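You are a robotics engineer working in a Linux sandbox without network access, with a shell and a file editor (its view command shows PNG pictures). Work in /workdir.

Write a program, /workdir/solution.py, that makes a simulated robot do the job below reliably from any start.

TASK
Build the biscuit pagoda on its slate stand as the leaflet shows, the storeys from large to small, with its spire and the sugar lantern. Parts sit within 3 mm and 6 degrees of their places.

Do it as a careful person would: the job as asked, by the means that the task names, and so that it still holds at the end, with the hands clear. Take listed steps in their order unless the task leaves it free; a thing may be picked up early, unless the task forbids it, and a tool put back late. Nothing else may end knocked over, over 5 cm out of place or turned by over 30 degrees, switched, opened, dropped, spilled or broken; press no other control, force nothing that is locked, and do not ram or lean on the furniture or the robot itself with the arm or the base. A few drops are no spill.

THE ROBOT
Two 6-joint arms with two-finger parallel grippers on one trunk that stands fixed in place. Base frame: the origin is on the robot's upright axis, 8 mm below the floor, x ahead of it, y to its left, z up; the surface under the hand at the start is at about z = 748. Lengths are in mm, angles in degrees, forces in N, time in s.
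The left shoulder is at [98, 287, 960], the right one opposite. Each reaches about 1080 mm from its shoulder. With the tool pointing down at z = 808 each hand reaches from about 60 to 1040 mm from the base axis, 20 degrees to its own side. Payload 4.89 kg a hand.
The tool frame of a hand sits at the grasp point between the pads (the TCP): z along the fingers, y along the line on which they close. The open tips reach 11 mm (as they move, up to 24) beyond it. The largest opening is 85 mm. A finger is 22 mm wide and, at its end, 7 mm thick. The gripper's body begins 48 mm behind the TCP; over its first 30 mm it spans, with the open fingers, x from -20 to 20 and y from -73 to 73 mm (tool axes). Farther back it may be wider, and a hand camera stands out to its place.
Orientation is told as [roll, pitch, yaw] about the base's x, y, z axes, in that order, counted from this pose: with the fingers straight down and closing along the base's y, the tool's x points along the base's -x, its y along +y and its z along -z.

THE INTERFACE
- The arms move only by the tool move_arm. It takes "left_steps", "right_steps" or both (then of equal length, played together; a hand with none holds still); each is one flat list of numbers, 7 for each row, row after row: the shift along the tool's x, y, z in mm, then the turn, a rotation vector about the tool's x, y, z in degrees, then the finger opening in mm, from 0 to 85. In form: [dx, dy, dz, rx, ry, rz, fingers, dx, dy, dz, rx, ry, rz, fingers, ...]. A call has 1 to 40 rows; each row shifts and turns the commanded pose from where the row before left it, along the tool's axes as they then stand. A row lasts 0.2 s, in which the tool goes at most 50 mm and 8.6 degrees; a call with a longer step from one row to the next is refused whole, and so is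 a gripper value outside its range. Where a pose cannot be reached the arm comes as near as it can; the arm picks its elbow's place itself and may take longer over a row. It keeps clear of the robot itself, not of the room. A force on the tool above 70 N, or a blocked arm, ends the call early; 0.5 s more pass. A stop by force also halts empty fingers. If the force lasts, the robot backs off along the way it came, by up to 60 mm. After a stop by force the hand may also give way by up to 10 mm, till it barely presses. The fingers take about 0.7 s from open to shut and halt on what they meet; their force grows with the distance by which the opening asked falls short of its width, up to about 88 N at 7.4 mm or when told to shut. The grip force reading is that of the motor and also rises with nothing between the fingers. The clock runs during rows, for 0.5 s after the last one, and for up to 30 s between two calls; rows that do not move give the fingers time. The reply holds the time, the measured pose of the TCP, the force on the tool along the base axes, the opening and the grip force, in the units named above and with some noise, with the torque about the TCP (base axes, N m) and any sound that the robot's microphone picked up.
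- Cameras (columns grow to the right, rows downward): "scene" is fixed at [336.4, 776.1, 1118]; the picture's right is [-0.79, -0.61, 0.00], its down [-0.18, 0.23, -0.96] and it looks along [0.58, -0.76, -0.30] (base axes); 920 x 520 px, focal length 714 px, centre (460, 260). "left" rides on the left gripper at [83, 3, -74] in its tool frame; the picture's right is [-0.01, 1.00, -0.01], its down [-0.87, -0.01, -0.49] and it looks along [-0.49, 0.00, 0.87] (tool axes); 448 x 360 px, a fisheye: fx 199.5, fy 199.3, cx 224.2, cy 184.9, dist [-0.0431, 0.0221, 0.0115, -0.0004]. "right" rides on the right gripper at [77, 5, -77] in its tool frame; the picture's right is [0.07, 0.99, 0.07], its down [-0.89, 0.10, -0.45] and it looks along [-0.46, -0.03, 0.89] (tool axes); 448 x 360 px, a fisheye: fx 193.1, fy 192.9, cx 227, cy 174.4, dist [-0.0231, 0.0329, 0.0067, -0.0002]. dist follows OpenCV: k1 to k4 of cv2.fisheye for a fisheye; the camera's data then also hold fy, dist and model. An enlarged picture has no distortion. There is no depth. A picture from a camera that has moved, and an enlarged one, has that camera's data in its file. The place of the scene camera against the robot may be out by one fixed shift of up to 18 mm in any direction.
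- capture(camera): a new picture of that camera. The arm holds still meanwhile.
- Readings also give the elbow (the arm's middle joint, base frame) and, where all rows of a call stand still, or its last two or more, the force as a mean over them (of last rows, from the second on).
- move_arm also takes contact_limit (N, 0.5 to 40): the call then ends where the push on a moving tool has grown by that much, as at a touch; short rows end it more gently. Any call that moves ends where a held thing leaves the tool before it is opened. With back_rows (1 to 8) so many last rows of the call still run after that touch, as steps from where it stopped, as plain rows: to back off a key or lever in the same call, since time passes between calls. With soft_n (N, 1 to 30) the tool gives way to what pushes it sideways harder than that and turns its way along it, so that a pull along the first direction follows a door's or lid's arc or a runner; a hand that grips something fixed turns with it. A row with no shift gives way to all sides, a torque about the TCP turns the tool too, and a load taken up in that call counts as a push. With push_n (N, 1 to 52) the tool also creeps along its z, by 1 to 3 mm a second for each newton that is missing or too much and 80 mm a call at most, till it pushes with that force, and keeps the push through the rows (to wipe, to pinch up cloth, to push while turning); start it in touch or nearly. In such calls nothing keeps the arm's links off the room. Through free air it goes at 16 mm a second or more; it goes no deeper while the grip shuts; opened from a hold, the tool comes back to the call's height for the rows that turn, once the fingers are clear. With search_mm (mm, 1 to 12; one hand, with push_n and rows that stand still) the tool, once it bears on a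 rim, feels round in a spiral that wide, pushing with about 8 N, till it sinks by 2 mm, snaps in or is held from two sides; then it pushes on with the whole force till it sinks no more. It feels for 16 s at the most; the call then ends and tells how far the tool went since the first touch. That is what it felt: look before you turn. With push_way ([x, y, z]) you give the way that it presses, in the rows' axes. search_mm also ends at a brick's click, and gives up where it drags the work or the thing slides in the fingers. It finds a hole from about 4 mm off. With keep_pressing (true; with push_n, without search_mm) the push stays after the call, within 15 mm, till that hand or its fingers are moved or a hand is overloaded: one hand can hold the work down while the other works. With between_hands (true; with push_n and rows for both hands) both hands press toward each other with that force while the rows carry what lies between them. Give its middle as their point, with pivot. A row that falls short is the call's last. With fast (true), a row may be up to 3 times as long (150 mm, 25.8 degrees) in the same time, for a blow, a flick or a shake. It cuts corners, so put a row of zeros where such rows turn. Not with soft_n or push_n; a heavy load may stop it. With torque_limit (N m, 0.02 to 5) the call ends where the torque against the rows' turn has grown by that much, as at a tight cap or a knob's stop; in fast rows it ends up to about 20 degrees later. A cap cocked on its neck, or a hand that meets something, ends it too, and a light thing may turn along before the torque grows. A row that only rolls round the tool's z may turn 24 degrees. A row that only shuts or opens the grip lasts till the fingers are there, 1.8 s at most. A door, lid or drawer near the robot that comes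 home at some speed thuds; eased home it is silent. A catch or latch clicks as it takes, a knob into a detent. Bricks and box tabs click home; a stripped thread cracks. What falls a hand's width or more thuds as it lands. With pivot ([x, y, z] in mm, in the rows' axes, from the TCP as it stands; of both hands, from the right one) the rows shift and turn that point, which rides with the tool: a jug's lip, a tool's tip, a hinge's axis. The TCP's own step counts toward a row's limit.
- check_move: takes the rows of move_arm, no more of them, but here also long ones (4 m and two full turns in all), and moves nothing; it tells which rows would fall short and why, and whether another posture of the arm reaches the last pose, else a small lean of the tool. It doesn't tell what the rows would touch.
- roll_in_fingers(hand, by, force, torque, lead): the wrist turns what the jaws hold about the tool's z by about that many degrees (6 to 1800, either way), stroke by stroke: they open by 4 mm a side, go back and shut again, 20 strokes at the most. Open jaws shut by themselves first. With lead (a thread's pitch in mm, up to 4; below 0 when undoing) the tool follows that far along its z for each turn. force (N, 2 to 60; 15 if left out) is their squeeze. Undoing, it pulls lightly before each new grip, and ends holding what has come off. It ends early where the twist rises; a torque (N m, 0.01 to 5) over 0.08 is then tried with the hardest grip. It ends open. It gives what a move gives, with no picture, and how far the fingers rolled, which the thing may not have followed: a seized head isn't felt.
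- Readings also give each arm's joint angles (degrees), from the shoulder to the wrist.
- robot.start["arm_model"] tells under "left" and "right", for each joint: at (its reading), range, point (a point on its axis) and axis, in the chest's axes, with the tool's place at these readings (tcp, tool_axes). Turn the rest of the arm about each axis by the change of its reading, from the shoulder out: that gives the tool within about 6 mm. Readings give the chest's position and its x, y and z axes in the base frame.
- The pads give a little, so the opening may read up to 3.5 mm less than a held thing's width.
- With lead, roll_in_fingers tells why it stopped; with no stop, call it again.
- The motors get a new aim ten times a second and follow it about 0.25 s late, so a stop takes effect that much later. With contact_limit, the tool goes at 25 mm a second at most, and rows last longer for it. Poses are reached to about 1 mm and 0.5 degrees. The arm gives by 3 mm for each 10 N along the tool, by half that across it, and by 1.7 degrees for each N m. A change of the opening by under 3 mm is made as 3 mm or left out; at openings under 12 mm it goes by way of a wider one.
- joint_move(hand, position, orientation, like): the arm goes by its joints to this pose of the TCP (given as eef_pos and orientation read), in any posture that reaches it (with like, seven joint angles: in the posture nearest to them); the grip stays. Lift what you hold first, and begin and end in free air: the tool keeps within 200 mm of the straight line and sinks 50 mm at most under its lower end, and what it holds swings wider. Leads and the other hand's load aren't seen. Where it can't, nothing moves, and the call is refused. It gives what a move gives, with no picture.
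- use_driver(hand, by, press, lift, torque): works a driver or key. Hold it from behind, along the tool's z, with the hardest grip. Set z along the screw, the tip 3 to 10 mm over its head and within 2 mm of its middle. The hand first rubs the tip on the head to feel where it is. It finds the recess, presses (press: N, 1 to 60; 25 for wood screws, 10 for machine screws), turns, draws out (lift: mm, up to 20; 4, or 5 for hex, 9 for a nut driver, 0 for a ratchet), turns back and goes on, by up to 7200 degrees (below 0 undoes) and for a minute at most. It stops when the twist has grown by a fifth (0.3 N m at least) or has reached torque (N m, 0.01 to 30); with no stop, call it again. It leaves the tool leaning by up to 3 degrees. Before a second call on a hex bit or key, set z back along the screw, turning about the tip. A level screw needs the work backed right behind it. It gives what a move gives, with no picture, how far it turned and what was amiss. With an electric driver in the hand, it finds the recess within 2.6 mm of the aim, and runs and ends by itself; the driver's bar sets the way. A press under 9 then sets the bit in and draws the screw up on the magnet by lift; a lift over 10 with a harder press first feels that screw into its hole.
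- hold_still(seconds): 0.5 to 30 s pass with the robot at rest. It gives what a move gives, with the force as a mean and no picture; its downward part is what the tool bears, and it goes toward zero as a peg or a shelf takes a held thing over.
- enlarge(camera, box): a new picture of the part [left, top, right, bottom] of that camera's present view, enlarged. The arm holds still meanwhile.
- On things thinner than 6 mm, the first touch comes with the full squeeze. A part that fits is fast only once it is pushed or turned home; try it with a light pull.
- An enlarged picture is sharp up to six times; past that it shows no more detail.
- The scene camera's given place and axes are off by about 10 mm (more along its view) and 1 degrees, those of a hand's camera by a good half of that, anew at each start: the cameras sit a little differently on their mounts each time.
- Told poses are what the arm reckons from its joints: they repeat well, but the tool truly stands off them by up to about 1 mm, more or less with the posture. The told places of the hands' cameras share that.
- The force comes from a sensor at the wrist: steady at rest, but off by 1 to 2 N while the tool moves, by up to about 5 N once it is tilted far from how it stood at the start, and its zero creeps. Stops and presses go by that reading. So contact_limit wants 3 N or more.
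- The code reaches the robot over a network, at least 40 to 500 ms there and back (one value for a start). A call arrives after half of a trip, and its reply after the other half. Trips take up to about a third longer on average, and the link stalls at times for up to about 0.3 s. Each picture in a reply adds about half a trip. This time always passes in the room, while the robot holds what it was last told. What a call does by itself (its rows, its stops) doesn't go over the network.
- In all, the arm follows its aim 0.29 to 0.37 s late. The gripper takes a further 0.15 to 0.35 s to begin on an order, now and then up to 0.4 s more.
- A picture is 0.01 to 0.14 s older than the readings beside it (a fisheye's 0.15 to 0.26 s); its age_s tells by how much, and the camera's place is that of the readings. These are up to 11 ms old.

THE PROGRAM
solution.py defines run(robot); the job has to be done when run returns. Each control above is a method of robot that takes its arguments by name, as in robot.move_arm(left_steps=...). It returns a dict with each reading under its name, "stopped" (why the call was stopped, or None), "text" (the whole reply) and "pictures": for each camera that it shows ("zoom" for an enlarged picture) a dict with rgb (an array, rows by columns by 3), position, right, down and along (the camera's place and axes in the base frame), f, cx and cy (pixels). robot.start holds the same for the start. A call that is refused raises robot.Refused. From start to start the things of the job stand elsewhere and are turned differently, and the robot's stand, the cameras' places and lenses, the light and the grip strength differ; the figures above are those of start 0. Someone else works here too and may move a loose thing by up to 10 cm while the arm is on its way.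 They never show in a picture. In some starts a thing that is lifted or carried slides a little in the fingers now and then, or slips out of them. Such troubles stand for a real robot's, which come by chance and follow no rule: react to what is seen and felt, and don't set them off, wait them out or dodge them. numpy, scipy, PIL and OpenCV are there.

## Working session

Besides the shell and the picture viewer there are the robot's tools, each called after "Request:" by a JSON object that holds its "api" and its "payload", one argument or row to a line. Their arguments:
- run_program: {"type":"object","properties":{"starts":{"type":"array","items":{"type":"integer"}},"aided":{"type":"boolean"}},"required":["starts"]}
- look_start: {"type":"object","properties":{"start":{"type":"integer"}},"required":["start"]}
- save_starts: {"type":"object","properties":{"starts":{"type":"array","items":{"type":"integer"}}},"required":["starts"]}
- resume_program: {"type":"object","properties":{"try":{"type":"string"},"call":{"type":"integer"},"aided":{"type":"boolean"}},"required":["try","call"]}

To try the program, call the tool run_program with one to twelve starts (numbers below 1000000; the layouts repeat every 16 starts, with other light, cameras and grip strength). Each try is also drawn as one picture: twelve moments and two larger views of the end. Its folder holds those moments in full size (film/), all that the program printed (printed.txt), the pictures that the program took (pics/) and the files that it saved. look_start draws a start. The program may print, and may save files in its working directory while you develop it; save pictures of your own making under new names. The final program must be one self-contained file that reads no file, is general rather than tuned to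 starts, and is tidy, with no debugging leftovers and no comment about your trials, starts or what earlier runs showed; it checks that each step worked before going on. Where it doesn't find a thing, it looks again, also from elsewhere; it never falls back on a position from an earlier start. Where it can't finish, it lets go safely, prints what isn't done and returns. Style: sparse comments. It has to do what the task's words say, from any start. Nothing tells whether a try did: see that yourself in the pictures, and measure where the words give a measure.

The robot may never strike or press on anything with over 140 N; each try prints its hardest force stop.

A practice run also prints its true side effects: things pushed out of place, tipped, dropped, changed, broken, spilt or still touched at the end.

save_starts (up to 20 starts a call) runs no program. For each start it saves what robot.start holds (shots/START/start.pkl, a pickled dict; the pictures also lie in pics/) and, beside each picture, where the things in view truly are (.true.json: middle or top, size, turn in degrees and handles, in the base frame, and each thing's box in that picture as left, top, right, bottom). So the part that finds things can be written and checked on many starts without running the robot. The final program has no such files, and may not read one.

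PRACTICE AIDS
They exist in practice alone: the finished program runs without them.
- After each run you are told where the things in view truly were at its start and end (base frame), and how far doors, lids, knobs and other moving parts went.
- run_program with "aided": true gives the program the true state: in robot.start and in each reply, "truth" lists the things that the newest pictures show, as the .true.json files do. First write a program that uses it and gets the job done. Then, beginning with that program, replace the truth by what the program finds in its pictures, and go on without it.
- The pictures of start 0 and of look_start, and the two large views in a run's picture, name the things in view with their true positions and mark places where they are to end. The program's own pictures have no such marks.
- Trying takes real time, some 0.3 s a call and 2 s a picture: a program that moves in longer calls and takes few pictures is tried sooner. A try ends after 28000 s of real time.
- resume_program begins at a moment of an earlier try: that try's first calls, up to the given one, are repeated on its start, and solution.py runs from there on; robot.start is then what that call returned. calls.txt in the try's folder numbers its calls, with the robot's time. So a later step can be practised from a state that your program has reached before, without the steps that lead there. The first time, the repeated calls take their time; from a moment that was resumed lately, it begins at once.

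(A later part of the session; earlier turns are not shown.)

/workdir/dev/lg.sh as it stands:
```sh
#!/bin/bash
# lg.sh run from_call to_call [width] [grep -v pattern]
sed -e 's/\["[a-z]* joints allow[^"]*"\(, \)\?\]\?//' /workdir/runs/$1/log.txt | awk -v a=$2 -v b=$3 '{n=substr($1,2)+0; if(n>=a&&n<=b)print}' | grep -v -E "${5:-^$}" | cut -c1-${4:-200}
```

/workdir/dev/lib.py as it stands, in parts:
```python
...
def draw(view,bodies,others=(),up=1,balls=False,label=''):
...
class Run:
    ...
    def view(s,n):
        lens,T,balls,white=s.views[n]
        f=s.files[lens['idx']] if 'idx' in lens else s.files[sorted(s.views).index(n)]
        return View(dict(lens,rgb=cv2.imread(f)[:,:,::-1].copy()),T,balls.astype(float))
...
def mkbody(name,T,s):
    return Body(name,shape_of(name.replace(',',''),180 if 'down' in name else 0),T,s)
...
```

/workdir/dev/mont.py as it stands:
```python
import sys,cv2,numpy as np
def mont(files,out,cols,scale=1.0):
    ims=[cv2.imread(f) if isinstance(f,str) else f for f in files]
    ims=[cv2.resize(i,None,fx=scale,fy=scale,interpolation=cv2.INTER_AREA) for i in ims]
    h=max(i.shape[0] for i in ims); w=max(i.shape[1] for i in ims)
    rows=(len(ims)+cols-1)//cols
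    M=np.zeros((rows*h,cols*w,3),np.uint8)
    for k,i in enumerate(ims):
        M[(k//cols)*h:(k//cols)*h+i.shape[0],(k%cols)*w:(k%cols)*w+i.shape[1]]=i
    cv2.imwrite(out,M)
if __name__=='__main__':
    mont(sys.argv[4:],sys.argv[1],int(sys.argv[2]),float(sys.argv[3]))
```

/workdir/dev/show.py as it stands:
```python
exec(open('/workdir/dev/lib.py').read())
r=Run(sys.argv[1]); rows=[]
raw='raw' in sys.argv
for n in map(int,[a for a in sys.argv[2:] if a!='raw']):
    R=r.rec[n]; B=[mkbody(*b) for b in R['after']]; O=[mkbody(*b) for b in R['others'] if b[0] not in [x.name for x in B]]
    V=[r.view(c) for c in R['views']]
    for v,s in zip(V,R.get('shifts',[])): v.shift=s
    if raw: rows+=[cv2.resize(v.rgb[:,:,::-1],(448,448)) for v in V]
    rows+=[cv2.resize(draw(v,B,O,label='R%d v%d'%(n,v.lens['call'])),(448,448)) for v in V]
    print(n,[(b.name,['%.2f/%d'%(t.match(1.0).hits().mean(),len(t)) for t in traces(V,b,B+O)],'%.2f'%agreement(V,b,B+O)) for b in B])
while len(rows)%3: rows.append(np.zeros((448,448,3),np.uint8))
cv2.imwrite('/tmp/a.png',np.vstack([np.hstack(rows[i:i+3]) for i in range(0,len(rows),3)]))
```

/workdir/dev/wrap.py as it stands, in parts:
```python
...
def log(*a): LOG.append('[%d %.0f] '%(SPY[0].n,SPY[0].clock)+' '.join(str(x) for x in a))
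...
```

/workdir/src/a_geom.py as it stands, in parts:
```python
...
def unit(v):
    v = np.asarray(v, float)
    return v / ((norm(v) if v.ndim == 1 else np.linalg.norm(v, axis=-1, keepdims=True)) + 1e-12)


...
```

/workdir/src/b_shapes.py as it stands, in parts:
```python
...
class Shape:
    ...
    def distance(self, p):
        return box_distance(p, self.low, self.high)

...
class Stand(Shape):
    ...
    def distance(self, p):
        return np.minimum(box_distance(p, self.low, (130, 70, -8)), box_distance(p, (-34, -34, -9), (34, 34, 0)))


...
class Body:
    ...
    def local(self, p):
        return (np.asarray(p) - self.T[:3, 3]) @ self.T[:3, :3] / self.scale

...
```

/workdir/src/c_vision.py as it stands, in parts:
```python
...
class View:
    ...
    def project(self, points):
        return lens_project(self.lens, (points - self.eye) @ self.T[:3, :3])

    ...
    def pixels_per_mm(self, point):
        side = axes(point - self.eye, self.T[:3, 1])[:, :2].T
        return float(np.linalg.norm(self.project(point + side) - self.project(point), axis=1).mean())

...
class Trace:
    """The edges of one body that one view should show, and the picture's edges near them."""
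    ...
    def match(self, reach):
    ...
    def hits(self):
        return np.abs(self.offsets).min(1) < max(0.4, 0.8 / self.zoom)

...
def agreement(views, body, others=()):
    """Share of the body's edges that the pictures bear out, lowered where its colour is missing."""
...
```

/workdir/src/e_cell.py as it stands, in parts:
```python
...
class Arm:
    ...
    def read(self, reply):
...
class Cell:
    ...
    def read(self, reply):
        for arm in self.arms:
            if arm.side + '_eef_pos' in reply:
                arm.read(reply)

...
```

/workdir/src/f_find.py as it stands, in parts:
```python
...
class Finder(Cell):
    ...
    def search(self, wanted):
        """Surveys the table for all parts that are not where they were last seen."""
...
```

```bash
cd /workdir && dev/lg.sh 023_start3 403 418 150 "look" | cut -c1-150; grep -E "^(41[0-9]|42[0-4]) " runs/023_start3/calls.txt | tr '\n' ';'; echo; dev/lg.sh 023_start10 388 408 150 "look"
```

```text
[404 763]  mv r 12  [768.0, 102.6, 902.7] [0.1, -60.9, 69.8] F [-1.3, -1.8, -1.7] w 85.0 85.3 0.0  
[407 764] R50 track large roof [403, 406, 407] q 0.92 [808.16 208.07 810.55] [ 0.02  0.   10.09] moved 0.46 0.35
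[407 764] R51 refine [403, 406, 407] large roof 0.28 0.01; large wall, slot up 0.27 0.20; large wall, slot down 0.04 0.13; slate stand 0.01 0.01 shift
[407 764] = measure large roof True [403, 406, 407] q 0.91 0.93 0.93 rel [ 0.27  0.13 -0.22] [-0.01 -0.33  0.43] hold [ -1.8   89.69 392.09] [-134.74 
[407 764] < place None cpu 4.5
[407 764] STATE
[407 764] > fetch middle wall, slot up
[407 764] > choose middle wall, slot up <generator object wall_grips at 0x7fcd291a57a0> ([808.23 207.82 855.58] [ -0.32   0.02 -79.91], [808.23 207.82
[407 764] < choose (left, Grip([ 0.    0.   14.39] [-180.    0.  -90.] w72.6 c0.00), [711.89 478.53 781.3 ] [ -0.2   0.1 -60.5], [808.23 207.82 855.58
[407 764] > pick middle wall, slot up left Grip([ 0.    0.   14.39] [-180.    0.  -90.] w72.6 c0.00) [711.89 478.53 781.3 ] [ -0.2   0.1 -60.5]
[407 764] > seize left middle wall, slot up Grip([ 0.    0.   14.39] [-180.    0.  -90.] w72.6 c0.00) [0. 0. 0.] [  0.   0. 180.]
[408 767]  mv l 3  [567.6, 396.9, 1071.7] [0.0, -48.0, -55.2] F [-0.2, 0.9, 0.4] w 85.0 85.3 0.1  
[409 770]  mv l 13  [653.2, 469.1, 915.2] [0.2, -30.0, 5.0] F [0.5, 0.9, 1.3] w 85.0 85.3 0.1  
[411 772] > confirm middle wall, slot up (v411)
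[411 772] R52 track middle wall, slot up [411] q 0.93 [711.77 478.35 781.61] [ -0.22   0.12 119.27] moved 0.38 0.52
[411 772] < confirm None cpu 0.1
[412 773]  mv l 3  [653.1, 469.3, 915.3] [0.2, -30.0, 4.9] F [0.5, 0.8, 1.0] w 84.6 85.3 0.1  
[413 776]  mv l 9  [711.7, 478.1, 846.1] [-0.2, -0.3, 29.3] F [0.0, -0.7, 0.7] w 84.6 85.0 0.0  
[415 777] > confirm middle wall, slot up (v411, v415)
[415 777] R53 track middle wall, slot up [411, 415] q 0.93 [711.93 478.24 781.43] [ -0.17   0.03 119.34] moved 0.26 0.12
[415 777] < confirm None cpu 0.3
[416 779]  mv l 6 5 [711.8, 478.2, 823.6] [-0.3, -0.3, 29.3] F [0.1, -0.5, 1.1] w 84.6 85.3 0.0  
[417 783]  mv l 14 5 [711.9, 478.6, 795.5] [0.2, -0.2, 29.3] F [0.3, -0.6, 0.9] w 84.6 85.0 0.0  
[418 784]  mv l 3  [711.9, 478.6, 795.6] [0.2, -0.2, 29.3] F [0.1, -0.3, 1.4] w 70.9 72.0 3.7  
410 771.5 s hold_still;411 771.6 s enlarge;412 773.1 s move_arm;413 775.7 s move_arm;414 776.8 s hold_still;415 776.9 s enlarge;416 779.1 s move_arm;417 782.7 s move_arm;418 784.4 s move_arm;419 786.2 s move_arm;420 787.9 s move_arm;421 789.6 s move_arm;422 791.8 s move_arm;423 793.5 s move_arm;424 795.3 s move_arm;
[389 761]  mv r 15  [575.3, -243.9, 1082.7] [-0.1, -47.7, 54.9] F [0.8, 0.3, 0.2] w 60.6 60.4 0.1  
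[390 764]  mv l 8  [730.6, 56.7, 907.3] [-0.3, -61.2, -10.9] F [0.1, -0.1, -1.2] w 14.8 14.8 0.0  
[393 769]  mv l 14  [797.4, 143.0, 906.2] [-0.2, -61.1, -70.5] F [0.4, -1.5, 0.1] w 14.8 14.8 0.1  
[396 770] R50 track large roof [392, 395, 396] q 0.92 [839.01  40.94 817.88] [ -0.18  -0.06 -11.44] moved 0.65 0.14
[396 770] R51 refine [392, 395, 396] large roof 0.47 0.04; large wall, slot up 0.17 0.09; large wall, slot down 0.24 0.13; slate stand 0.01 0.00 shift
[396 770] = measure large roof True [392, 395, 396] q 0.92 0.87 0.92 rel [ 0.44  0.19 -0.15] [-0.01 -0.29  0.12] hold [-62.87 -51.67 462.77] [ 134.68 
[396 770] < place None cpu 4.5
[396 770] STATE
[396 770] > fetch middle wall, slot up
[396 770] > choose middle wall, slot up <generator object wall_grips at 0x7f7f3a2997a0> ([839.28  41.3  864.05] [  -0.2    -0.17 -101.46], [839.28  41
[396 770] < choose (left, Grip([ 0.   0.  13.9] [-180.    0.  -90.] w74.2 c0.00), [787.22 327.62 787.89] [  0.13  -0.17 -87.63], [839.28  41.3  864.05
[396 770] > pick middle wall, slot up left Grip([ 0.   0.  13.9] [-180.    0.  -90.] w74.2 c0.00) [787.22 327.62 787.89] [  0.13  -0.17 -87.63]
[396 770] > seize left middle wall, slot up Grip([ 0.   0.  13.9] [-180.    0.  -90.] w74.2 c0.00) [0. 0. 0.] [  0.   0. 180.]
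[397 774]  mv l 3  [797.4, 143.0, 906.1] [-0.2, -61.0, -70.6] F [0.4, -1.5, 0.1] w 85.0 85.2 0.1  
[398 777]  mv l 14  [745.5, 328.2, 915.0] [0.2, -29.9, -7.3] F [0.5, -0.2, -0.7] w 85.0 85.2 0.1  
[400 779] > confirm middle wall, slot up (v400)
[400 779] R52 track middle wall, slot up [400] q 0.92 [787.46 327.68 787.84] [-0.34  0.19 92.35] moved 0.26 0.22
[400 779] < confirm None cpu 0.2
[401 782]  mv l 8  [787.3, 327.9, 851.6] [-0.3, -0.4, 2.6] F [-0.2, 0.6, -0.3] w 85.0 85.2 0.0  
[403 783] > confirm middle wall, slot up (v400, v403)
[403 783] R53 track middle wall, slot up [400, 403] q 0.93 [787.41 327.74 787.92] [-0.24  0.14 92.38] moved 0.12 0.12
[403 783] < confirm None cpu 0.2
[404 785]  mv l 6 5 [787.4, 327.6, 830.2] [-0.3, -0.4, 2.1] F [0.1, 0.8, 0.0] w 85.0 85.2 0.0  
[405 789]  mv l 15 5 [787.5, 327.5, 801.9] [-0.1, -0.1, 2.4] F [-0.2, 0.9, 0.3] w 85.0 85.2 0.0  
[406 791]  mv l 3  [787.4, 327.4, 801.4] [-0.1, 0.0, 2.4] F [0.1, 0.8, 0.4] w 72.5 80.4 2.1 stopped in row 3 (left hand): the held thing left the tool
[407 793]  mv l 3  [787.4, 327.4, 801.5] [-0.1, 0.0, 2.4] F [0.0, 0.9, 0.4] w 85.0 84.8 0.0  
[408 797]  mv l 12  [787.4, 327.1, 851.1] [-0.1, 0.0, 2.4] F [-0.1, 0.6, -0.2] w 85.0 84.8 0.1  
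[408 797] !! SETBACK in seize the fingers did not get hold of the middle wall, slot up
[408 797] !! SETBACK in pick the fingers did not get hold of the middle wall, slot up
[408 797] !! SETBACK in fetch the fingers did not get hold of the middle wall, slot up
```

```bash
cd /workdir && python dev/show.py 023_start3 55 raw && python - <<'E'
exec(open('/workdir/dev/lib.py').read())
r=Run('023_start3')
for c in sorted(r.views):
    if 400<c<440:
        for t in r.views[c][0]['truth'] or []:
            if 'middle wall' in t['name'] and t['centre'][0]<750: print(c,{k:v for k,v in t.items() if k not in('box',)})
E
```

```text
55 [('middle wall, slot up', ['0.17/206', '0.25/197'], '0.21')]
403 {'name': 'middle wall biscuit', 'centre': [712.0, 478.0, 782.0], 'size': [73.0, 7.0, 50.0], 'yaw': -61.0, 'tilt': 0, 'foot_top_z': [757.0, 807.0]}
406 {'name': 'middle wall biscuit', 'centre': [712.0, 478.0, 782.0], 'size': [73.0, 7.0, 50.0], 'yaw': -61.0, 'tilt': 0, 'foot_top_z': [757.0, 807.0]}
407 {'name': 'middle wall biscuit', 'centre': [712.0, 478.0, 782.0], 'size': [73.0, 7.0, 50.0], 'yaw': -61.0, 'tilt': 0, 'foot_top_z': [757.0, 807.0]}
411 {'name': 'middle wall biscuit', 'centre': [712.0, 478.0, 782.0], 'size': [73.0, 7.0, 50.0], 'yaw': -61.0, 'tilt': 0, 'foot_top_z': [757.0, 807.0]}
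415 {'name': 'middle wall biscuit', 'centre': [712.0, 478.0, 782.0], 'size': [73.0, 7.0, 50.0], 'yaw': -61.0, 'tilt': 0, 'foot_top_z': [757.0, 807.0]}
435 {'name': 'middle wall biscuit', 'centre': [712.0, 478.0, 782.0], 'size': [73.0, 7.0, 50.0], 'yaw': -61.0, 'tilt': 0, 'foot_top_z': [757.0, 807.0]}
439 {'name': 'middle wall biscuit', 'centre': [712.0, 478.0, 782.0], 'size': [73.0, 7.0, 50.0], 'yaw': -61.0, 'tilt': 0, 'foot_top_z': [757.0, 807.0]}
```

View /tmp/a.png

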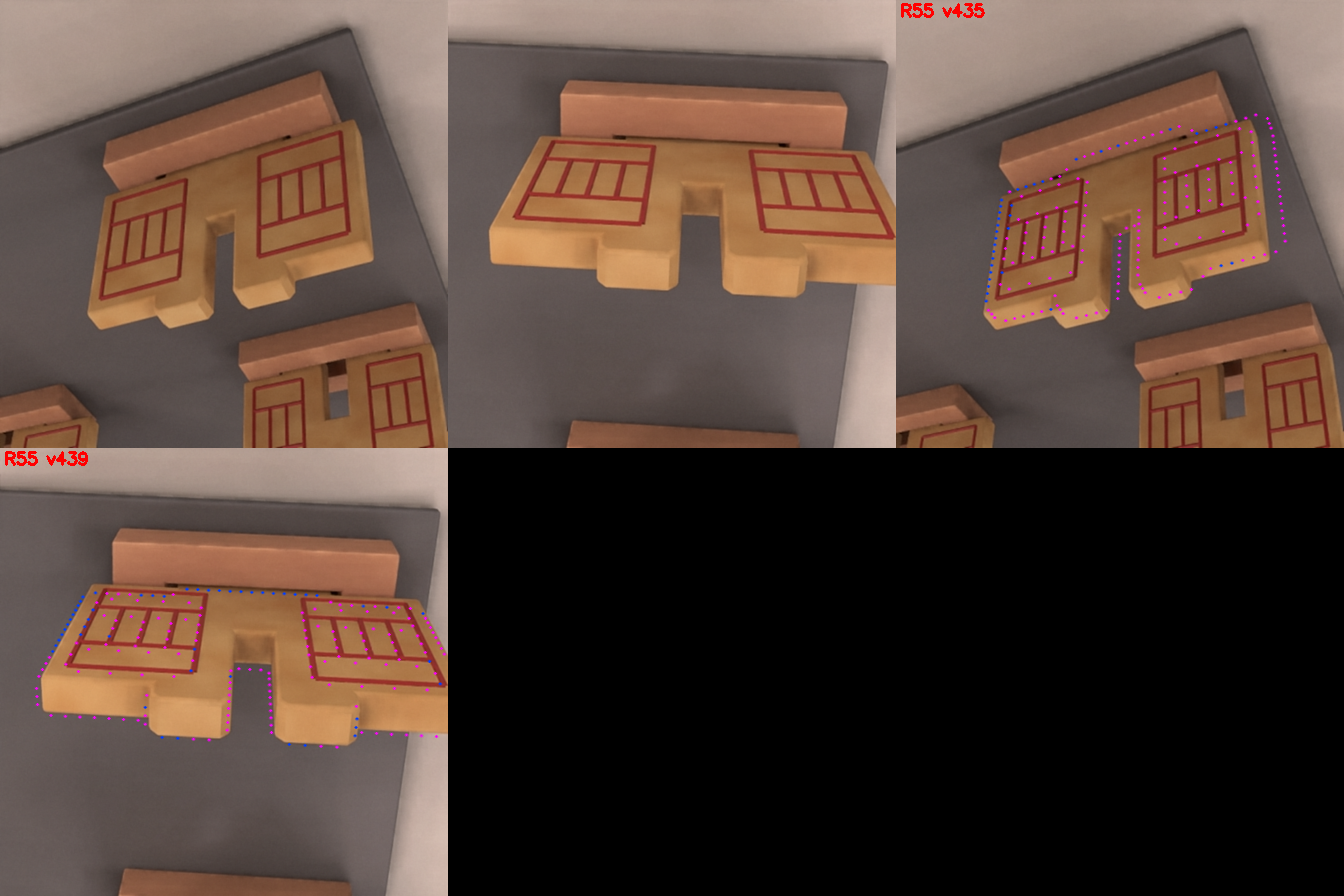

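```bash
cd /workdir && cat dev/ex6.py | head -32; cat runs/022_start3/printed.txt | cut -c1-420 | head -20; grep -c . runs/021_start3/printed.txt; cut -c1-330 runs/021_start3/printed.txt | head -14
```

```text
def from_truth(robot):
    b=Builder(robot); tr=robot.start['truth']
    st=next(t for t in tr if 'slate' in t['name']); s=(st['size'][0]+st['size'][1])/350
    for t in tr:
        w=t['name'].split()
        p=b.stand if 'slate' in w else b.spire if 'spire' in w else b.lantern if 'lantern' in w else next((p for p in b.parts if p.name.startswith(w[0]) and ('roof' in p.name if 'roof' in w else p.name.endswith('down' if t['tilt']>170 else 'up'))),None)
        if p is None: continue
        R=rot(Z*t['yaw']); p.T=pose(np.array(t['centre'])-R@p.shape.middle*s,R); p.scale=s
    b.board=b.stand.world((0,0,-24))[2]
    for p in b.parts:
        if p.T is None: p.T=pose((2000,0,0))
    b.back=1100
    return b
def run(robot):
    b=from_truth(robot); arm=b.arms[1]; s=b.stand.scale
    for i,seq in ((2,[6,-1.5]*4+[6,-2.2]*4+[6,-3]*3+[6,-4]*2+[6,-5,6,-1.5]),(8,[4,0.4,-2.7,-5.8,-9,4,0.4,-2.7]),(10,[6,-1.5]*2+[6,-2.2]*2+[6,-3]*2+[6,-4,6,-5,6,-1.5]),(9,[6,-0.5,6,-1,6,-1.5,6,-2.2,6,-3,6,-1.5])):
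        p=b.parts[i]
        for g in sorted(grips(p),key=lambda g:g.cost):
            if not g.fits(p): continue
            c,T=b.best_target(arm,p,g,twins(p,p.T),20)
            if np.isfinite(c): break
        else: continue
        T=shifted(T,-0.8*Z)
        b.set_fingers(arm,g.open); b.travel(arm,backed_off(T@g.T)); b.slide(arm,T@g.T,3,5); b.settle(arm,T@g.T)
        print(p.name,end=': ')
        for d in seq:
            b.set_fingers(arm,g.width+d)
            if d<3: print('%s>%.1f/%.0f'%(d,arm.width-g.width,arm.pinch),end=' ')
        print()
        b.set_fingers(arm,g.open); b.slide(arm,backed_off(T@g.T),8)
large roof: -1.5>-0.0/6 -1.5>-0.0/8 -1.5>-0.3/11 -1.5>-0.0/6 -2.2>-0.3/10 -2.2>-0.3/11 -2.2>-0.3/10 -2.2>-0.3/11 -3>-0.3/16 -3>-0.3/15 -3>-0.3/15 -4>-0.3/21 -4>-0.3/21 -5>-0.7/32 -1.5>-0.3/8 
small roof: 0.4>0.7/0 -2.7>-0.3/16 -5.8>-0.7/32 -9>-2.1/47 0.4>0.4/0 -2.7>-1.4/7 
spire: -1.5>-0.7/1 -1.5>-0.7/4 -2.2>-0.7/5 -2.2>-0.7/5 -3>-0.7/10 -3>-0.7/11 -4>-0.7/16 -5>-1.1/21 -1.5>-0.7/4 
sugar lantern: -0.5>-0.5/0 -1>-0.5/0 -1.5>-0.5/3 -2.2>-0.5/17 -3>-0.5/16 -1.5>-0.5/3 
7
t 6.68
0.5 [2.7]: 6.8/3 6.5/3 6.8/3 6.8/0 6.5/4 6.8/3 6.8/3 6.8/4 6.8/3 6.8/3 
0.8 [2.5]: 6.8/2 6.8/2 6.8/2 6.8/2 6.5/6 6.8/4 6.8/4 6.5/4 6.8/0 6.5/5 
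1.1 [2.1]: 4.3/45 
0.8 []: 6.8/3 6.5/7 6.8/0 6.5/5 6.8/0 6.5/4 6.5/8 6.8/0 6.5/6 6.8/0 
1.5 [1.7]: 3.6/47 
2.5 [0.8]: 6.5/14 6.5/11 4.0/47 
```

```bash
cd /workdir && grep -H "left the tool" runs/*/log.txt | grep " mv " | sed -e 's/\[.stopped.*//' -e 's/runs.//' -e 's/.log.txt//' -e 's/(left hand).*//' -e 's/(right hand).*//' | cut -c1-170
```

```text
015_start0:[301 622]  mv l 21  [759.3, 287.9, 884.3] [0.1, 0.1, 20.9] F [0.0, 0.1, 0.2] w 32.5 32.5 0.1 stopped in row 7 
015_start10:[888 1652]  mv r 3  [719.6, -311.6, 819.5] [-0.4, -15.4, -0.2] F [-0.6, 1.4, 0.1] w 27.5 32.0 1.8 stopped in row 3 
015_start10:[892 1659]  mv r 3  [719.6, -311.6, 819.7] [-0.4, -15.4, -0.2] F [-0.8, 1.0, -0.2] w 27.6 29.2 2.3 stopped in row 3 
015_start10:[965 1794]  mv r 3  [718.5, -311.9, 819.5] [-0.3, -15.5, 0.1] F [-0.9, 1.0, 0.2] w 27.5 28.7 2.2 stopped in row 3 
023_start10:[406 791]  mv l 3  [787.4, 327.4, 801.4] [-0.1, 0.0, 2.4] F [0.1, 0.8, 0.4] w 72.5 80.4 2.1 stopped in row 3 
023_start12:[997 1854]  mv l 21  [760.3, 63.8, 1013.1] [0.5, 0.2, -10.6] F [0.2, 0.5, 0.7] w 14.3 14.8 0.1 stopped in row 13 
023_start3:[422 792]  mv l 3  [711.4, 477.6, 795.7] [0.2, 0.0, 29.3] F [0.3, -0.7, 1.0] w 70.6 71.6 0.0 stopped in row 3 
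```

```bash
cd /workdir && for r in 016_start3 017_start3 018_start3 019_start3 020_start3; do echo "## $r"; cut -c1-400 runs/$r/printed.txt | head -9; done; sed -n 15,40p dev/ex5.py
```

```text
## 016_start3
34 34.6/0 34.6/0 | 34.6/0 34.6/0 | 34.6/0 34.6/0 | [0.3, -0.4, 0.4] [772.8, 370.3, 825.1]
33.5 33.8/3 33.8/3 | 33.8/1 33.8/2 | 33.8/3 33.8/3 | [0.3, -0.5, 0.6] [772.8, 370.3, 825.1]
33 33.8/5 33.8/5 | 33.8/5 33.8/5 | 33.8/2 33.8/2 | [-0.3, -0.4, 0.5] [772.9, 370.2, 824.7]
32.5 33.5/0 33.5/0 | 32.8/0 32.8/0 | 32.8/0 32.8/0 | [-0.1, -0.4, 0.5] [773.0, 370.2, 825.2]
32 31.7/0 31.7/0 | 31.7/0 31.7/0 | 31.7/0 31.7/0 | [-0.2, -0.4, 0.7] [772.9, 370.2, 825.2]
## 017_start3
33 33.1/0 33.1/0 33.1/0 33.1/0 33.1/0 33.1/0 [0.1, -0.6, 0.8] [772.9, 370.3, 824.7]
33 33.1/0 33.1/0 33.1/0 33.1/0 33.1/0 33.1/0 [0.3, -0.5, 0.7] [772.9, 370.3, 824.7]
33 33.1/0 33.1/0 33.1/0 33.1/0 33.1/0 33.1/0 [0.0, -0.4, 0.9] [772.9, 370.3, 824.7]
32.5 32.0/0 32.0/0 32.0/0 32.0/0 32.0/0 32.0/0 [0.0, -0.5, 0.6] [772.9, 370.3, 824.8]
_force: [1.2, 1.4, 0.1]
right_mean force: [1.1, 1.6, 0.11]
right_torque: [-0.15, 0.14, -0.15]
right_width: 85.3
right_finger_force: 0.1
## 018_start3
38:38.5/0 34.5:34.6/0 31.4:33.5/10
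38:38.2/0 34.5:34.9/0 31.4:33.1/10
38:38.2/0 34.5:34.9/0 31.4:32.8/11
38:38.5/0 34.5:34.6/0 31.4:33.1/8
38:37.4/0 34.5:34.9/0 30.5:32.8/10
38:38.5/0 34.5:34.6/0 30.5:32.8/12
38:38.2/0 34.5:33.8/0 30.5:32.8/12
38:38.2/0 34.5:33.8/0 31.4:32.8/7 28.3:30.2/14
16.6/44
## 019_start3
shut 29 s 0.954 0.0 0.0 0.6 0.5 0.7 -0.8 0.2 0.7 -0.2 
m up: 0.4>0.6/0 -2.7>-1.2/8 -5.8>-3.7/12 0.4>0.6/0 -2.7>-1.9/1 
m wn: 2>2.0/0 -1.1>-0.5/2 2>2.4/0 -1.1>-0.5/2 2>2.7/0 -1.1>-0.1/1 2>2.7/0 -1.1>-0.5/2 
s up: -1.3>-0.6/3 -1.3>-0.3/2 -1.3>-0.6/3 
l up: 0.4>0.9/0 -2.7>-4.2/2 -5.8>-6.3/0 0.4>0.9/0 -2.7>-2.4/0 
l wn: 2>1.6/0 -1.1>-1.3/1 2>2.0/0 -1.1>-0.9/1 2>2.0/0 -1.1>-0.9/0 2>2.0/0 -1.1>-0.9/0 
s wn: ramp>-0.3/1 ramp>-0.6/2 ramp>-0.3/2 
## 020_start3
[772.9, 370.6, 824.0] [0.1, -0.5, 0.8]
(5, 2, -1.1) -0.7/3 [0.3, -0.9, 3.5] 0.988
(5, 2, -1.1) -0.3/4 [-0.4, -0.6, 3.9] 0.993
(4, -1.5) -0.4/5 [0.0, -0.2, 1.7] 0.990
(4, -1.5) -0.4/5 [0.0, -0.4, 1.7] 0.990
(4, -1.5) -0.3/5 [0.2, -0.9, 2.1] 0.991
(5, 1.2, -1.9) -0.4/6 [0.2, -0.8, 3.3] 0.991
(5, 1.2, -1.9) -0.4/5 [0.1, -0.4, 2.7] 0.988
[773.0, 369.9, 824.6] [0.2, -0.6, 0.7]
    b=from_truth(robot); arm=b.arms[0]; s=b.stand.scale
    b.set_fingers(arm,0); b.wait(); print('shut %.0f s %.3f'%(arm.pinch,s),end=' ')
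    for w in (85,77,73.9,70.8,67.7,66,65,64.5,62.5): b.set_fingers(arm,w); print('%.1f'%(arm.width-w),end=' ')
    print()
    stair=[4,0.4,-2.7,-5.8,4,0.4,-2.7]; short=[5,2,-1.1]*4; fast=[6,-1.3]*3
    for i,seq in ((3,stair),(4,short),(6,fast),(0,stair),(1,short),(7,None)):
        p=b.parts[i]
        if p.T[0,3]>1900: continue
        opts=[g for g in sorted(wall_grips(p),key=lambda g:g.cost) if (g.touch is not None)==(i<2) and g.fits(p)]
        for g in opts:
            c,T=b.best_target(arm,p,g,twins(p,p.T),20)
            if np.isfinite(c): break
        else: continue
        b.set_fingers(arm,g.open); b.travel(arm,backed_off(T@g.T)); b.slide(arm,T@g.T,3,5); b.settle(arm,T@g.T)
        print(p.name[0],p.name[-2:],end=': ')
        for d in seq or []:
            b.set_fingers(arm,g.width+d)
            if d<3: print('%s>%.1f/%.0f'%(d,arm.width-g.width,arm.pinch),end=' ')
        if seq is None:
            for k in range(3):
                b.set_fingers(arm,g.width+5)
                b.read(robot.move_arm(left_steps=[x for d in np.linspace(5,-2,30) for x in [0]*6+[float(g.width+d)]])); arm.opening=g.width-2
                print('ramp>%.1f/%.0f'%(arm.width-g.width,arm.pinch),end=' ')
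        print()
        b.set_fingers(arm,g.open); b.slide(arm,backed_off(T@g.T),8)
```

```bash
cd /workdir && cat > dev/summ.py <<'E'
import sys,re
for run in sys.argv[1:]:
    out=[];cur=None;ctx=[]
    for l in open('/workdir/runs/%s/log.txt'%run):
        m=re.match(r'\[(\d+) (\d+)\] (.*)',l)
        if not m: continue
        n,t=int(m[1]),m[3]
        if t.startswith('> seize'):
            w=t.split(' Grip')[0].replace(',','').split()[2:]
            cur=dict(name=w[0][0].upper()+':'+''.join(x[0] for x in w[1:] if x!='slot'),n=n,f=[],al=0,pb=[],ins='',w=float(re.search(r' w([\d.]+) c',t)[1]),sb=0,rel='');out.append(cur);seiz=True
        if not cur: continue
        if t.startswith(('< seize','!! SETBACK in seize')): seiz=False
        if t.startswith(' mv') and seiz:
            a=re.search(r' w ([\d.]+) ([\d.-]+) ([\d.-]+)',t)
            if float(a[1])<cur['w'] and t.split()[1].upper()==cur['name'][0]: cur['f'].append('%.0f'%float(a[3]))
        if t.startswith('= measure'):
            cur['al']+=1; r=re.search(r'rel \[(.*?)\] \[(.*?)\]',t); p=[float(x) for x in r[1].split()]; q=[float(x) for x in r[2].split()]; cur['rel']='%.1f/%.1f'%(sum(x*x for x in p)**.5,sum(x*x for x in q)**.5)
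        if t.startswith('< pushed_back'): cur['pb'].append(float(t.split()[2]))
        if t.startswith('< insert'): cur['ins']+=t.split()[2][0]
    print(run,' | '.join('%s@%d F%s m%d p%d(%.1f) %s %s'%(c['name'],c['n'],','.join(c['f']),c['al'],len(c['pb']),max(c['pb'],default=0),c['ins'],c['rel']) for c in out))
E
python dev/summ.py 023_start{12,3,0,10,13,7}
```

```text
023_start12 L:lwu@203 F2,3 m3 p1(0.4) T 0.2/0.6 | L:lwd@261 F1,3 m5 p8(-0.2) FT 0.3/0.7 | R:lr@413 F15 m3 p1(-0.2) T 0.8/0.5 | L:mwu@469 F5,4,6 m4 p1(-0.3) T 0.5/0.4 | L:mwd@538 F4,4,5 m3 p3(-0.2) T 0.3/0.6 | R:mr@613 F16 m3 p1(0.0) T 0.6/0.5 | L:swu@672 F4,5 m4 p1(0.0) T 0.7/0.6 | L:swd@778 F4,6 m3 p3(-1.0) T 0.3/0.6 | L:sr@865 F15 m3 p1(0.6) T 0.3/0.5 | R:sl@923 F19 m3 p1(-0.1) T 0.1/0.3 | L:s@982 F9 m0 p0(0.0)   | L:s@1054 F8,10 m3 p1(-0.2) T 0.5/0.7
023_start3 L:lwu@203 F1,6 m3 p1(0.0) T 0.4/0.3 | L:lwd@264 F7 m3 p3(-0.3) T 0.1/0.5 | L:lr@347 F18 m3 p1(0.3) T 0.4/0.5 | L:mwu@407 F4,4,0,0,0,0 m0 p0(0.0)   | L:mwu@431 F m0 p0(0.0)   | L:mwu@878 F0,0,0,0,0 m0 p0(0.0)   | L:mwu@905 F m0 p0(0.0)   | L:mwu@1695 F m0 p0(0.0)  
023_start0 L:lwu@215 F10 m3 p1(-0.4) T 0.4/0.3 | L:lwd@266 F2,10 m3 p3(0.4) T 0.2/0.1 | L:lr@350 F13 m3 p1(-0.6) T 0.4/0.3 | L:mwu@410 F3,5 m3 p1(-0.8) T 0.5/0.4 | L:mwd@474 F3,6 m3 p3(0.1) T 0.4/0.1 | R:mr@564 F12 m3 p1(0.0) T 0.3/0.4 | L:swu@624 F2,4,3,6 m3 p1(-0.4) T 0.4/0.1 | L:swd@685 F3,5 m3 p3(-0.1) T 0.4/0.2 | L:sr@766 F m0 p0(0.0)   | L:sr@768 F m0 p0(0.0)   | L:sr@769 F m0 p0(0.0)   | L:sr@770 F m0 p0(0.0)   | L:sr@771 F m0 p0(0.0)   | L:sr@772 F m0 p0(0.0)   | L:sr@773 F m0 p0(0.0)   | L:sr@774 F m0 p0(0.0)  
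023_start10 L:lwu@202 F1,3,4 m3 p1(0.3) T 0.4/0.3 | L:lwd@267 F2,4 m3 p3(-0.5) T 0.4/0.3 | R:lr@343 F11,14 m3 p1(0.2) T 0.5/0.3 | L:mwu@396 F2 m0 p0(0.0)   | L:mwu@409 F1,2,3,3,4 m3 p1(-0.7) T 0.5/0.5 | L:mwd@478 F3,4,4,3,6 m3 p3(-0.1) T 0.3/0.2 | R:mr@572 F11,10,13 m3 p1(-0.2) T 0.4/0.6 | L:swu@629 F2,3,5 m3 p1(-0.0) T 0.5/0.5 | L:swd@689 F3,3,6 m3 p3(-0.0) T 0.3/0.3 | R:sr@765 F11,10 m3 p1(0.1) T 0.2/0.4 | R:sl@821 F20 m3 p1(-0.1) T 0.8/0.6 | R:s@876 F7,6,7,6,10 m3 p1(0.3) T 0.5/0.2 | L:s@1779 F6,6,7,7 m3 p1(-0.7) T 0.4/0.2
023_start13 L:lwu@203 F0,3 m3 p1(0.3) T 0.4/0.6 | L:lwd@262 F0,3 m3 p3(0.2) T 0.5/0.5 | R:lr@345 F11,11 m3 p1(-0.1) T 0.1/0.6 | L:mwu@406 F3,3,5 m3 p1(-0.8) T 0.4/0.6 | L:mwd@461 F4,3,5 m3 p3(-0.6) T 0.2/0.7 | R:mr@536 F11,11 m3 p1(-0.2) T 0.4/0.4 | L:swu@598 F2,4 m3 p1(-0.1) T 0.5/0.5 | L:swd@660 F4,5 m3 p3(-0.4) T 0.4/0.5 | L:sr@744 F10,11 m3 p1(0.1) T 0.3/0.4 | R:sl@806 F18 m3 p1(-0.3) T 0.5/0.4 | R:s@861 F7,6,7 m3 p1(0.1) T 0.5/0.3
023_start7 L:lwu@221 F8 m3 p1(0.1) T 0.3/0.5 | L:lwd@273 F8 m3 p3(0.1) T 0.1/0.2 | R:lr@358 F11,9,18 m3 p1(0.2) T 0.5/0.2 | L:mwu@421 F2,1,1,4,10 m3 p1(-1.5) T 0.6/0.1 | L:mwd@492 F1,1,3,2,5 m3 p3(-0.5) T 0.3/0.8 | R:mr@578 F10,11 m3 p1(0.5) T 0.3/0.2 | L:swu@641 F2,2,3,2,4 m3 p1(-0.3) T 0.6/0.3 | L:swd@707 F1,1,3,2,4 m3 p3(0.0) T 0.3/0.1 | L:sr@787 F18 m3 p1(0.1) T 0.3/0.1 | L:sl@852 F2,5,8 m0 p0(0.0)  
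```

```bash
cd /workdir && dev/lg.sh 023_start12 686 730 150 " mv |look" | grep -v "R1[0-9][0-9] track slate stand \[[0-9]*\] q 0.[0-3]" | head -24; echo; dev/lg.sh 023_start12 982 1000 170 "look|confirm|track"; echo; dev/lg.sh 023_start10 935 960 330 " mv |look"
```

```text
[689 1298] < seize None cpu 0.6
[690 1300] < pick None cpu 0.6
[690 1300] < fetch None cpu 0.6
[690 1300] STATE
[690 1300] > place left
[690 1300] > watch_stand right
[692 1302] R97 track slate stand [692] q 0.89 [788.35 147.99 782.57] [   0.02    0.19 -178.44] moved 3.65 0.52
[695 1307] R98 track slate stand [695] q 0.82 [788.57 148.34 782.33] [  -0.02    0.16 -178.29] moved 4.09 0.57
[698 1313] R99 track slate stand [698] q 0.27 [821.26 247.93 784.52] [-0.55 -0.19  4.24] moved 1.36 0.24
[704 1325] R105 track slate stand [701, 704] q 0.19 [758.14 286.63 794.08] [  0.87   0.45 -88.95] moved 13.55 1.84
[707 1330] R106 track slate stand [707] q 0.74 [793.   145.26 782.2 ] [   0.06   -0.11 -178.58] moved 1.50 0.44
[707 1330] R107 track slate stand [707] q 0.45 [805.98 200.54 787.77] [ -1.68   1.06 -90.13] moved 6.14 2.33
[707 1330] R108 track slate stand [707] q 1.00 [755.55 144.53 782.89] [-0.41 -0.25  1.47] moved 1.07 0.26
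[707 1330] R109 track slate stand [707] q 0.53 [814.36 200.44 788.3 ] [ -2.89   0.37 -89.24] moved 5.36 2.62
[707 1330] R110 track slate stand [707] q 0.42 [816.11 199.88 786.71] [ -1.69   1.45 -89.15] moved 10.75 5.91
[707 1330] R111 track slate stand [707] q 0.58 [813.78 200.38 788.43] [ -2.44   0.57 -89.21] moved 5.94 4.13
[713 1343] R112 track slate stand [710, 713] q 0.24 [759.25 143.19 784.73] [-0.56 -0.85  0.95] moved 4.34 0.81
[716 1348] R113 track slate stand [716] q 0.51 [850.23 215.24 785.5 ] [  0.35   0.61 -80.11] moved 8.07 6.50
[716 1348] R115 track slate stand [716] q 0.76 [702.8  232.13 783.42] [-0.83  0.01 89.36] moved 1.60 1.15
[716 1348] R116 track slate stand [716] q 0.46 [849.06 218.05 783.35] [ -1.54   0.95 -73.79] moved 4.44 6.29
[716 1348] R117 track slate stand [716] q 0.49 [852.76 217.22 783.67] [  0.52   1.01 -79.51] moved 2.20 1.40
[716 1348] R118 track slate stand [716] q 0.52 [853.73 203.92 784.77] [  -2.09   -1.36 -178.56] moved 10.77 2.16
[722 1361] R119 track slate stand [719, 722] q 0.43 [700.22 239.75 777.13] [-0.22 -1.81 91.33] moved 10.21 2.76
[722 1361] !! SETBACK in watch_stand the stand is not to be seen

[982 1820] R162 refine [978, 981, 982] sugar lantern 0.10 0.09; slate stand 0.01 0.01 shifts [-0.21  0.08 -0.04] [-0.33  0.49 -0.06] [ 0.06 -0.24 -0.04]
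[982 1820] = measure sugar lantern True [978, 981, 982] q 0.85 0.75 rel [0.   0.02 0.09] [-0.33 -0.06  0.  ] hold [-36.55 144.55 512.04] [ 158.06  -43.39 -149.72]
[982 1820] < place None cpu 3.8
[982 1820] STATE
[982 1820] > fetch spire
[982 1820] > choose spire <generator object ornament_grips at 0x7f40288a8f40> ([786.61 145.13 963.02] [ -0.05   0.34 -88.67], [786.61 145.13 963.02] [ -0.03   0.35 -84.67
[982 1820] < choose (left, Grip([ 0.    0.   38.63] [180.   0. 180.] w18.8 c0.67), [ 694.06 -150.88  761.32] [ -0.23  -0.02 -32.  ], [786.61 145.13 963.02] [ 0.34  0.09 -
[982 1820] > pick spire left Grip([ 0.    0.   38.63] [180.   0. 180.] w18.8 c0.67) [ 694.06 -150.88  761.32] [ -0.23  -0.02 -32.  ]
[982 1820] > seize left spire Grip([ 0.    0.   38.63] [180.   0. 180.] w18.8 c0.67) [0. 0. 0.] [  0.   0. -32.]
[983 1827]  mv l 3  [654.5, 261.1, 880.8] [-0.2, -51.1, -65.9] F [0.6, 0.0, 0.3] w 85.0 85.1 0.1  
[984 1830]  mv l 13  [664.9, -122.7, 926.7] [-0.1, -30.2, -42.0] F [-0.4, 0.7, 0.7] w 85.0 85.1 0.1  
[987 1834]  mv l 3  [664.8, -122.3, 926.7] [-0.1, -30.2, -42.0] F [-0.2, 0.5, 0.5] w 28.8 29.2 0.0  
[988 1837]  mv l 8  [694.3, -151.2, 849.4] [0.3, 1.0, -31.9] F [-0.1, 0.0, 0.7] w 28.8 29.2 0.0  
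[991 1841]  mv l 6 5 [695.5, -151.5, 827.3] [-0.4, 0.9, -31.9] F [-0.4, -0.6, 0.2] w 28.8 29.2 0.0  
[992 1845]  mv l 15 5 [695.0, -151.1, 798.9] [0.1, 1.0, -32.2] F [-0.5, -0.2, 0.8] w 28.8 29.2 0.0  
[993 1847]  mv l 3  [695.0, -151.1, 798.9] [0.1, 1.0, -32.2] F [-0.5, -0.1, 0.9] w 14.3 18.5 9.3  
[993 1847] < seize None cpu 0.5
[994 1849]  mv l 7 15 [695.4, -151.0, 819.6] [0.1, 1.0, -32.2] F [0.5, -0.1, -0.4] w 14.3 18.5 9.2  
[994 1849] < pick None cpu 0.5
[994 1849] < fetch None cpu 4.7
[994 1849] STATE
[994 1849] > place left
[994 1849] > watch_stand right
[996 1850] < watch_stand None cpu 0.1
[997 1854]  mv l 21  [760.3, 63.8, 1013.1] [0.5, 0.2, -10.6] F [0.2, 0.5, 0.7] w 14.3 14.8 0.1 stopped in row 13 (left hand): the held thing left the tool; the commanded 
[997 1854] !! SETBACK in place stopped in row 13 (left hand): the held thing left the tool; the commanded pose is now the measured one
[998 1856] STATE
[999 1858] STATE
[999 1858] > search (spire)
[1000 1861]  mv l 15  [581.0, 382.7, 1083.8] [0.2, -47.9, -55.0] F [0.0, 0.4, -0.5] w 14.3 14.8 0.0  

[939 1716] R137 track spire [935, 938, 939] q 0.52 [838.62  40.9  965.05] [-0.29  0.1  24.82] moved 0.74 0.26
[939 1716] R138 refine [935, 938, 939] spire 0.54 0.10; small roof 0.15 0.12; slate stand 0.00 0.00 shifts [ 0.25  0.17 -0.03] [ 0.   -0.05 -0.67] [0.26 0.33 1.2 ]
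[939 1716] = measure spire True [935, 938, 939] q 0.62 0.85 rel [ 0.47 -0.04  0.24] [-0.22 -0.06  0.  ] hold [-170.15  -51.3   365.07] [ 150.59  -39.92 -138.94]
[939 1716] < place None cpu 3.7
[939 1716] > review left
[948 1737] R139 refine [942, 945, 948] slate stand 0.06 0.03; large wall, slot up 0.24 0.28; large wall, slot down 0.22 0.65; large roof 0.27 0.20; middle wall, slot up 0.32 0.38; middle wall, slot down 0.39 0.35; middle roof 0.43 0.20; small wall, slot up 0.23 0.13; small wall, slot down 0.41 0.39; small roof 0.42 0.15; sugar l
[948 1737] < review None cpu 2.2
[948 1737] STATE
[948 1737] > search (spire)
```

```bash
cd /workdir && python - <<'E'
exec(open('/workdir/dev/lib.py').read())
ims=[]
for run,n,k in (('023_start10',138,0),('023_start10',139,0),('023_start10',139,1),('023_start13',None,0),('023_start12',None,0)):
    r=Run(run)
    if n is None: n=max(i for i,R in enumerate(r.rec) if R['after'][0][0]=='spire')
    R=r.rec[n]; B=[mkbody(*b) for b in R['after']]; sp=next(b for b in B if b.name=='spire')
    v=r.view(R['views'][k]); v.shift=R['shifts'][k]
    z=v.pixels_per_mm(sp.middle); up=int(round(7/z)); u=(v.project(sp.middle)*up).astype(int)
    a=draw(v,[sp],B,up=up); b=cv2.resize(v.rgb[:,:,::-1],None,fx=up,fy=up,interpolation=cv2.INTER_CUBIC)
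    for im in (b,a): ims.append(cv2.getRectSubPix(im,(170,600),(float(u[0]),float(u[1]))))
    print(run,n,'%.2f px/mm'%z,'%.2f'%agreement([v],sp,B),'%.2f'%Trace(v,sp,B).match(1).hits().mean())
cv2.imwrite('/tmp/a.png',np.hstack(ims))
E
```

```text
023_start10 138 3.56 px/mm 0.66 0.66
023_start10 139 1.35 px/mm 0.35 0.35
023_start10 139 1.47 px/mm 0.40 0.40
023_start13 135 3.82 px/mm 0.65 0.65
023_start12 175 3.79 px/mm 0.58 0.58
```

View /tmp/a.png

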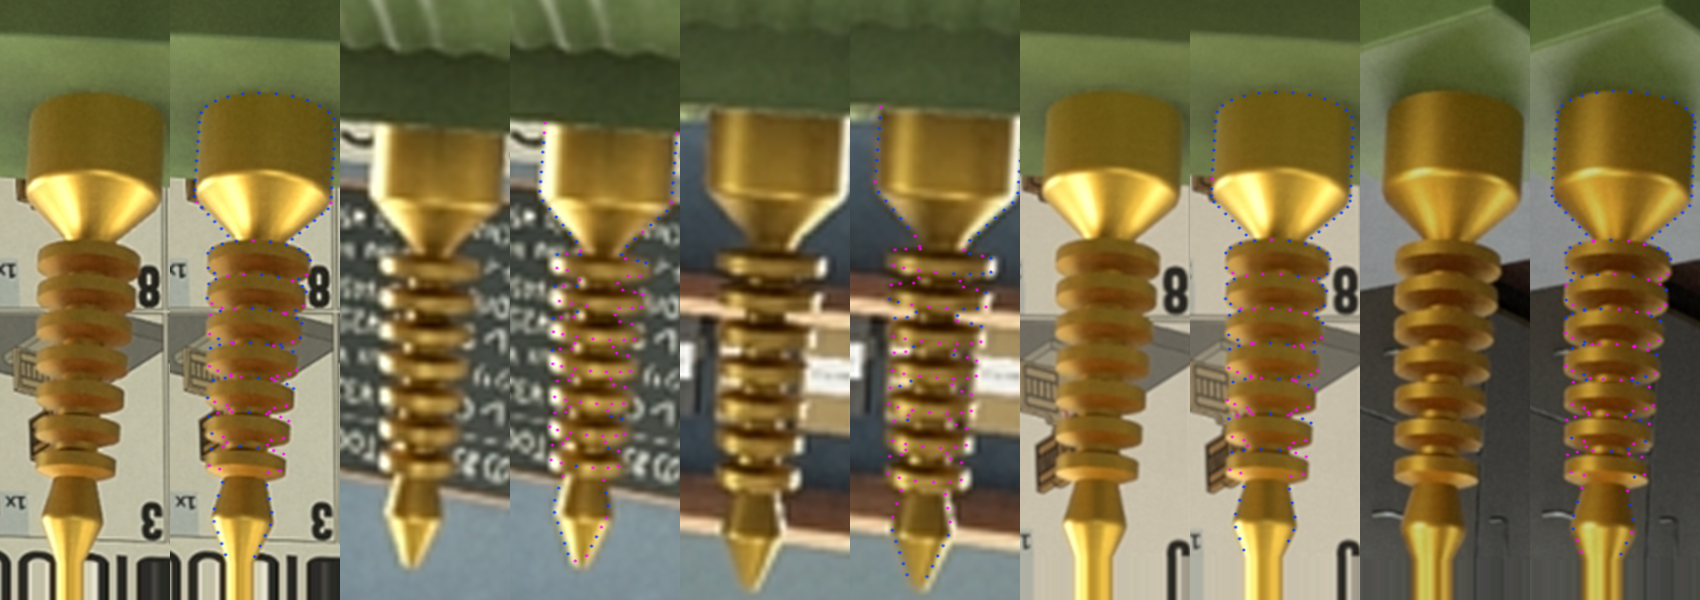

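```bash
cd /workdir && cat > /tmp/t.py <<'E'
exec(open('/workdir/dev/lib.py').read())
import collections
S=collections.defaultdict(list)
for run in ('023_start10','023_start13','023_start12','023_start7','023_start0'):
    r=Run(run)
    for R in r.rec:
        B=[mkbody(*b) for b in R['after']]; O=[mkbody(*b) for b in R['others'] if b[0] not in [x.name for x in B]]
        for sp in B:
            if not isinstance(sp.shape,Ornament): continue
            for k,c in enumerate(R['views']):
                v=r.view(c); v.shift=R['shifts'][k] if 'shifts' in R else np.zeros(3)
                t=Trace(v,sp,B+O)
                if not len(t): continue
                h=t.match(1).hits(); d=unit(t.local-sp.local(v.eye))
                back=(sp.shape.distance(t.local[:,None]+np.arange(1.5,60,1.0)[:,None]*d[:,None])<-0.2).any(1)
                z=t.local[:,2]; ring=(z>31)&(z<65) if sp.name=='spire' else z>33
                for key,m in (('body clear',~ring&~back),('body back',~ring&back),('ring clear',ring&~back),('ring back',ring&back)):
                    if m.any(): S[sp.name,'far' if t.zoom<2 else 'near',key].append((h[m].mean(),m.sum()))
for k in sorted(S): a=np.array(S[k]); print(k,len(a),'hit %.2f n %.0f'%((a[:,0]*a[:,1]).sum()/a[:,1].sum(),a[:,1].mean()))
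E
python /tmp/t.py
```

```text
('spire', 'far', 'body back') 7 hit 0.90 n 3
('spire', 'far', 'body clear') 12 hit 0.64 n 50
('spire', 'far', 'ring back') 11 hit 0.33 n 7
('spire', 'far', 'ring clear') 12 hit 0.31 n 49
('spire', 'near', 'body back') 95 hit 0.61 n 4
('spire', 'near', 'body clear') 95 hit 0.78 n 43
('spire', 'near', 'ring back') 86 hit 0.58 n 23
('spire', 'near', 'ring clear') 93 hit 0.51 n 48
('sugar lantern', 'far', 'body back') 10 hit 0.68 n 11
('sugar lantern', 'far', 'body clear') 10 hit 0.80 n 24
('sugar lantern', 'far', 'ring back') 10 hit 0.72 n 23
('sugar lantern', 'far', 'ring clear') 12 hit 0.77 n 49
('sugar lantern', 'near', 'body back') 70 hit 0.74 n 9
('sugar lantern', 'near', 'body clear') 70 hit 0.80 n 44
('sugar lantern', 'near', 'ring back') 72 hit 0.77 n 15
('sugar lantern', 'near', 'ring clear') 72 hit 0.79 n 52
```

```bash
cd /workdir && for s in 12 3 0 10 13 7; do echo -n "$s: "; grep "ranked" runs/023_start$s/log.txt | grep -E "ranked \[[0-9]+, [0-9]+, [0-9]+\] (spire|sugar)" | sed -E 's/^\[([0-9]+).*\] (spire|sugar lantern) ([0-9.]+).* \[ *([-0-9.]+) +([-0-9.]+) +([-0-9.]+) *\] \[.*/\1:\2 \3 (\4,\5)/' | sed -E 's/\.[0-9]*([,)])/\1/g; s/sugar lantern/L/; s/spire/S/' | tr '\n' ';'; echo; done;  for s in 10 3; do grep "ranked" runs/023_start$s/log.txt | grep -E "ranked \[[0-9]+, [0-9]+\] spire" | sed -E 's/.*\] spire ([0-9.]+).*/\1/' | sort -r | uniq | head -30 | tr '\n' ' '; echo; done
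```

```text
12: 194:S 0.82 (694,-150);203:L 0.86 (750,-282);1054:S 0.83 (746,22);
3: 194:S 0.84 (823,-200);203:L 0.92 (747,-197);
0: 194:S 0.81 (651,-164);215:L 0.84 (821,-282);
10: 193:S 0.78 (742,-420);202:L 0.82 (722,-310);1779:S 0.77 (830,242);
13: 194:S 0.82 (746,-251);203:L 0.84 (1049,-250);
7: 194:S 0.73 (795,-336);221:L 0.86 (710,-252);
0.77 0.71 0.69 0.30 0.29 0.28 0.27 0.26 0.25 0.24 0.23 0.22 0.21 0.20 0.19 0.18 0.17 0.16 0.15 0.14 0.13 0.12 0.11 0.10 0.09 0.08 0.07 0.06 0.03 0.02 
0.86 0.84 
```

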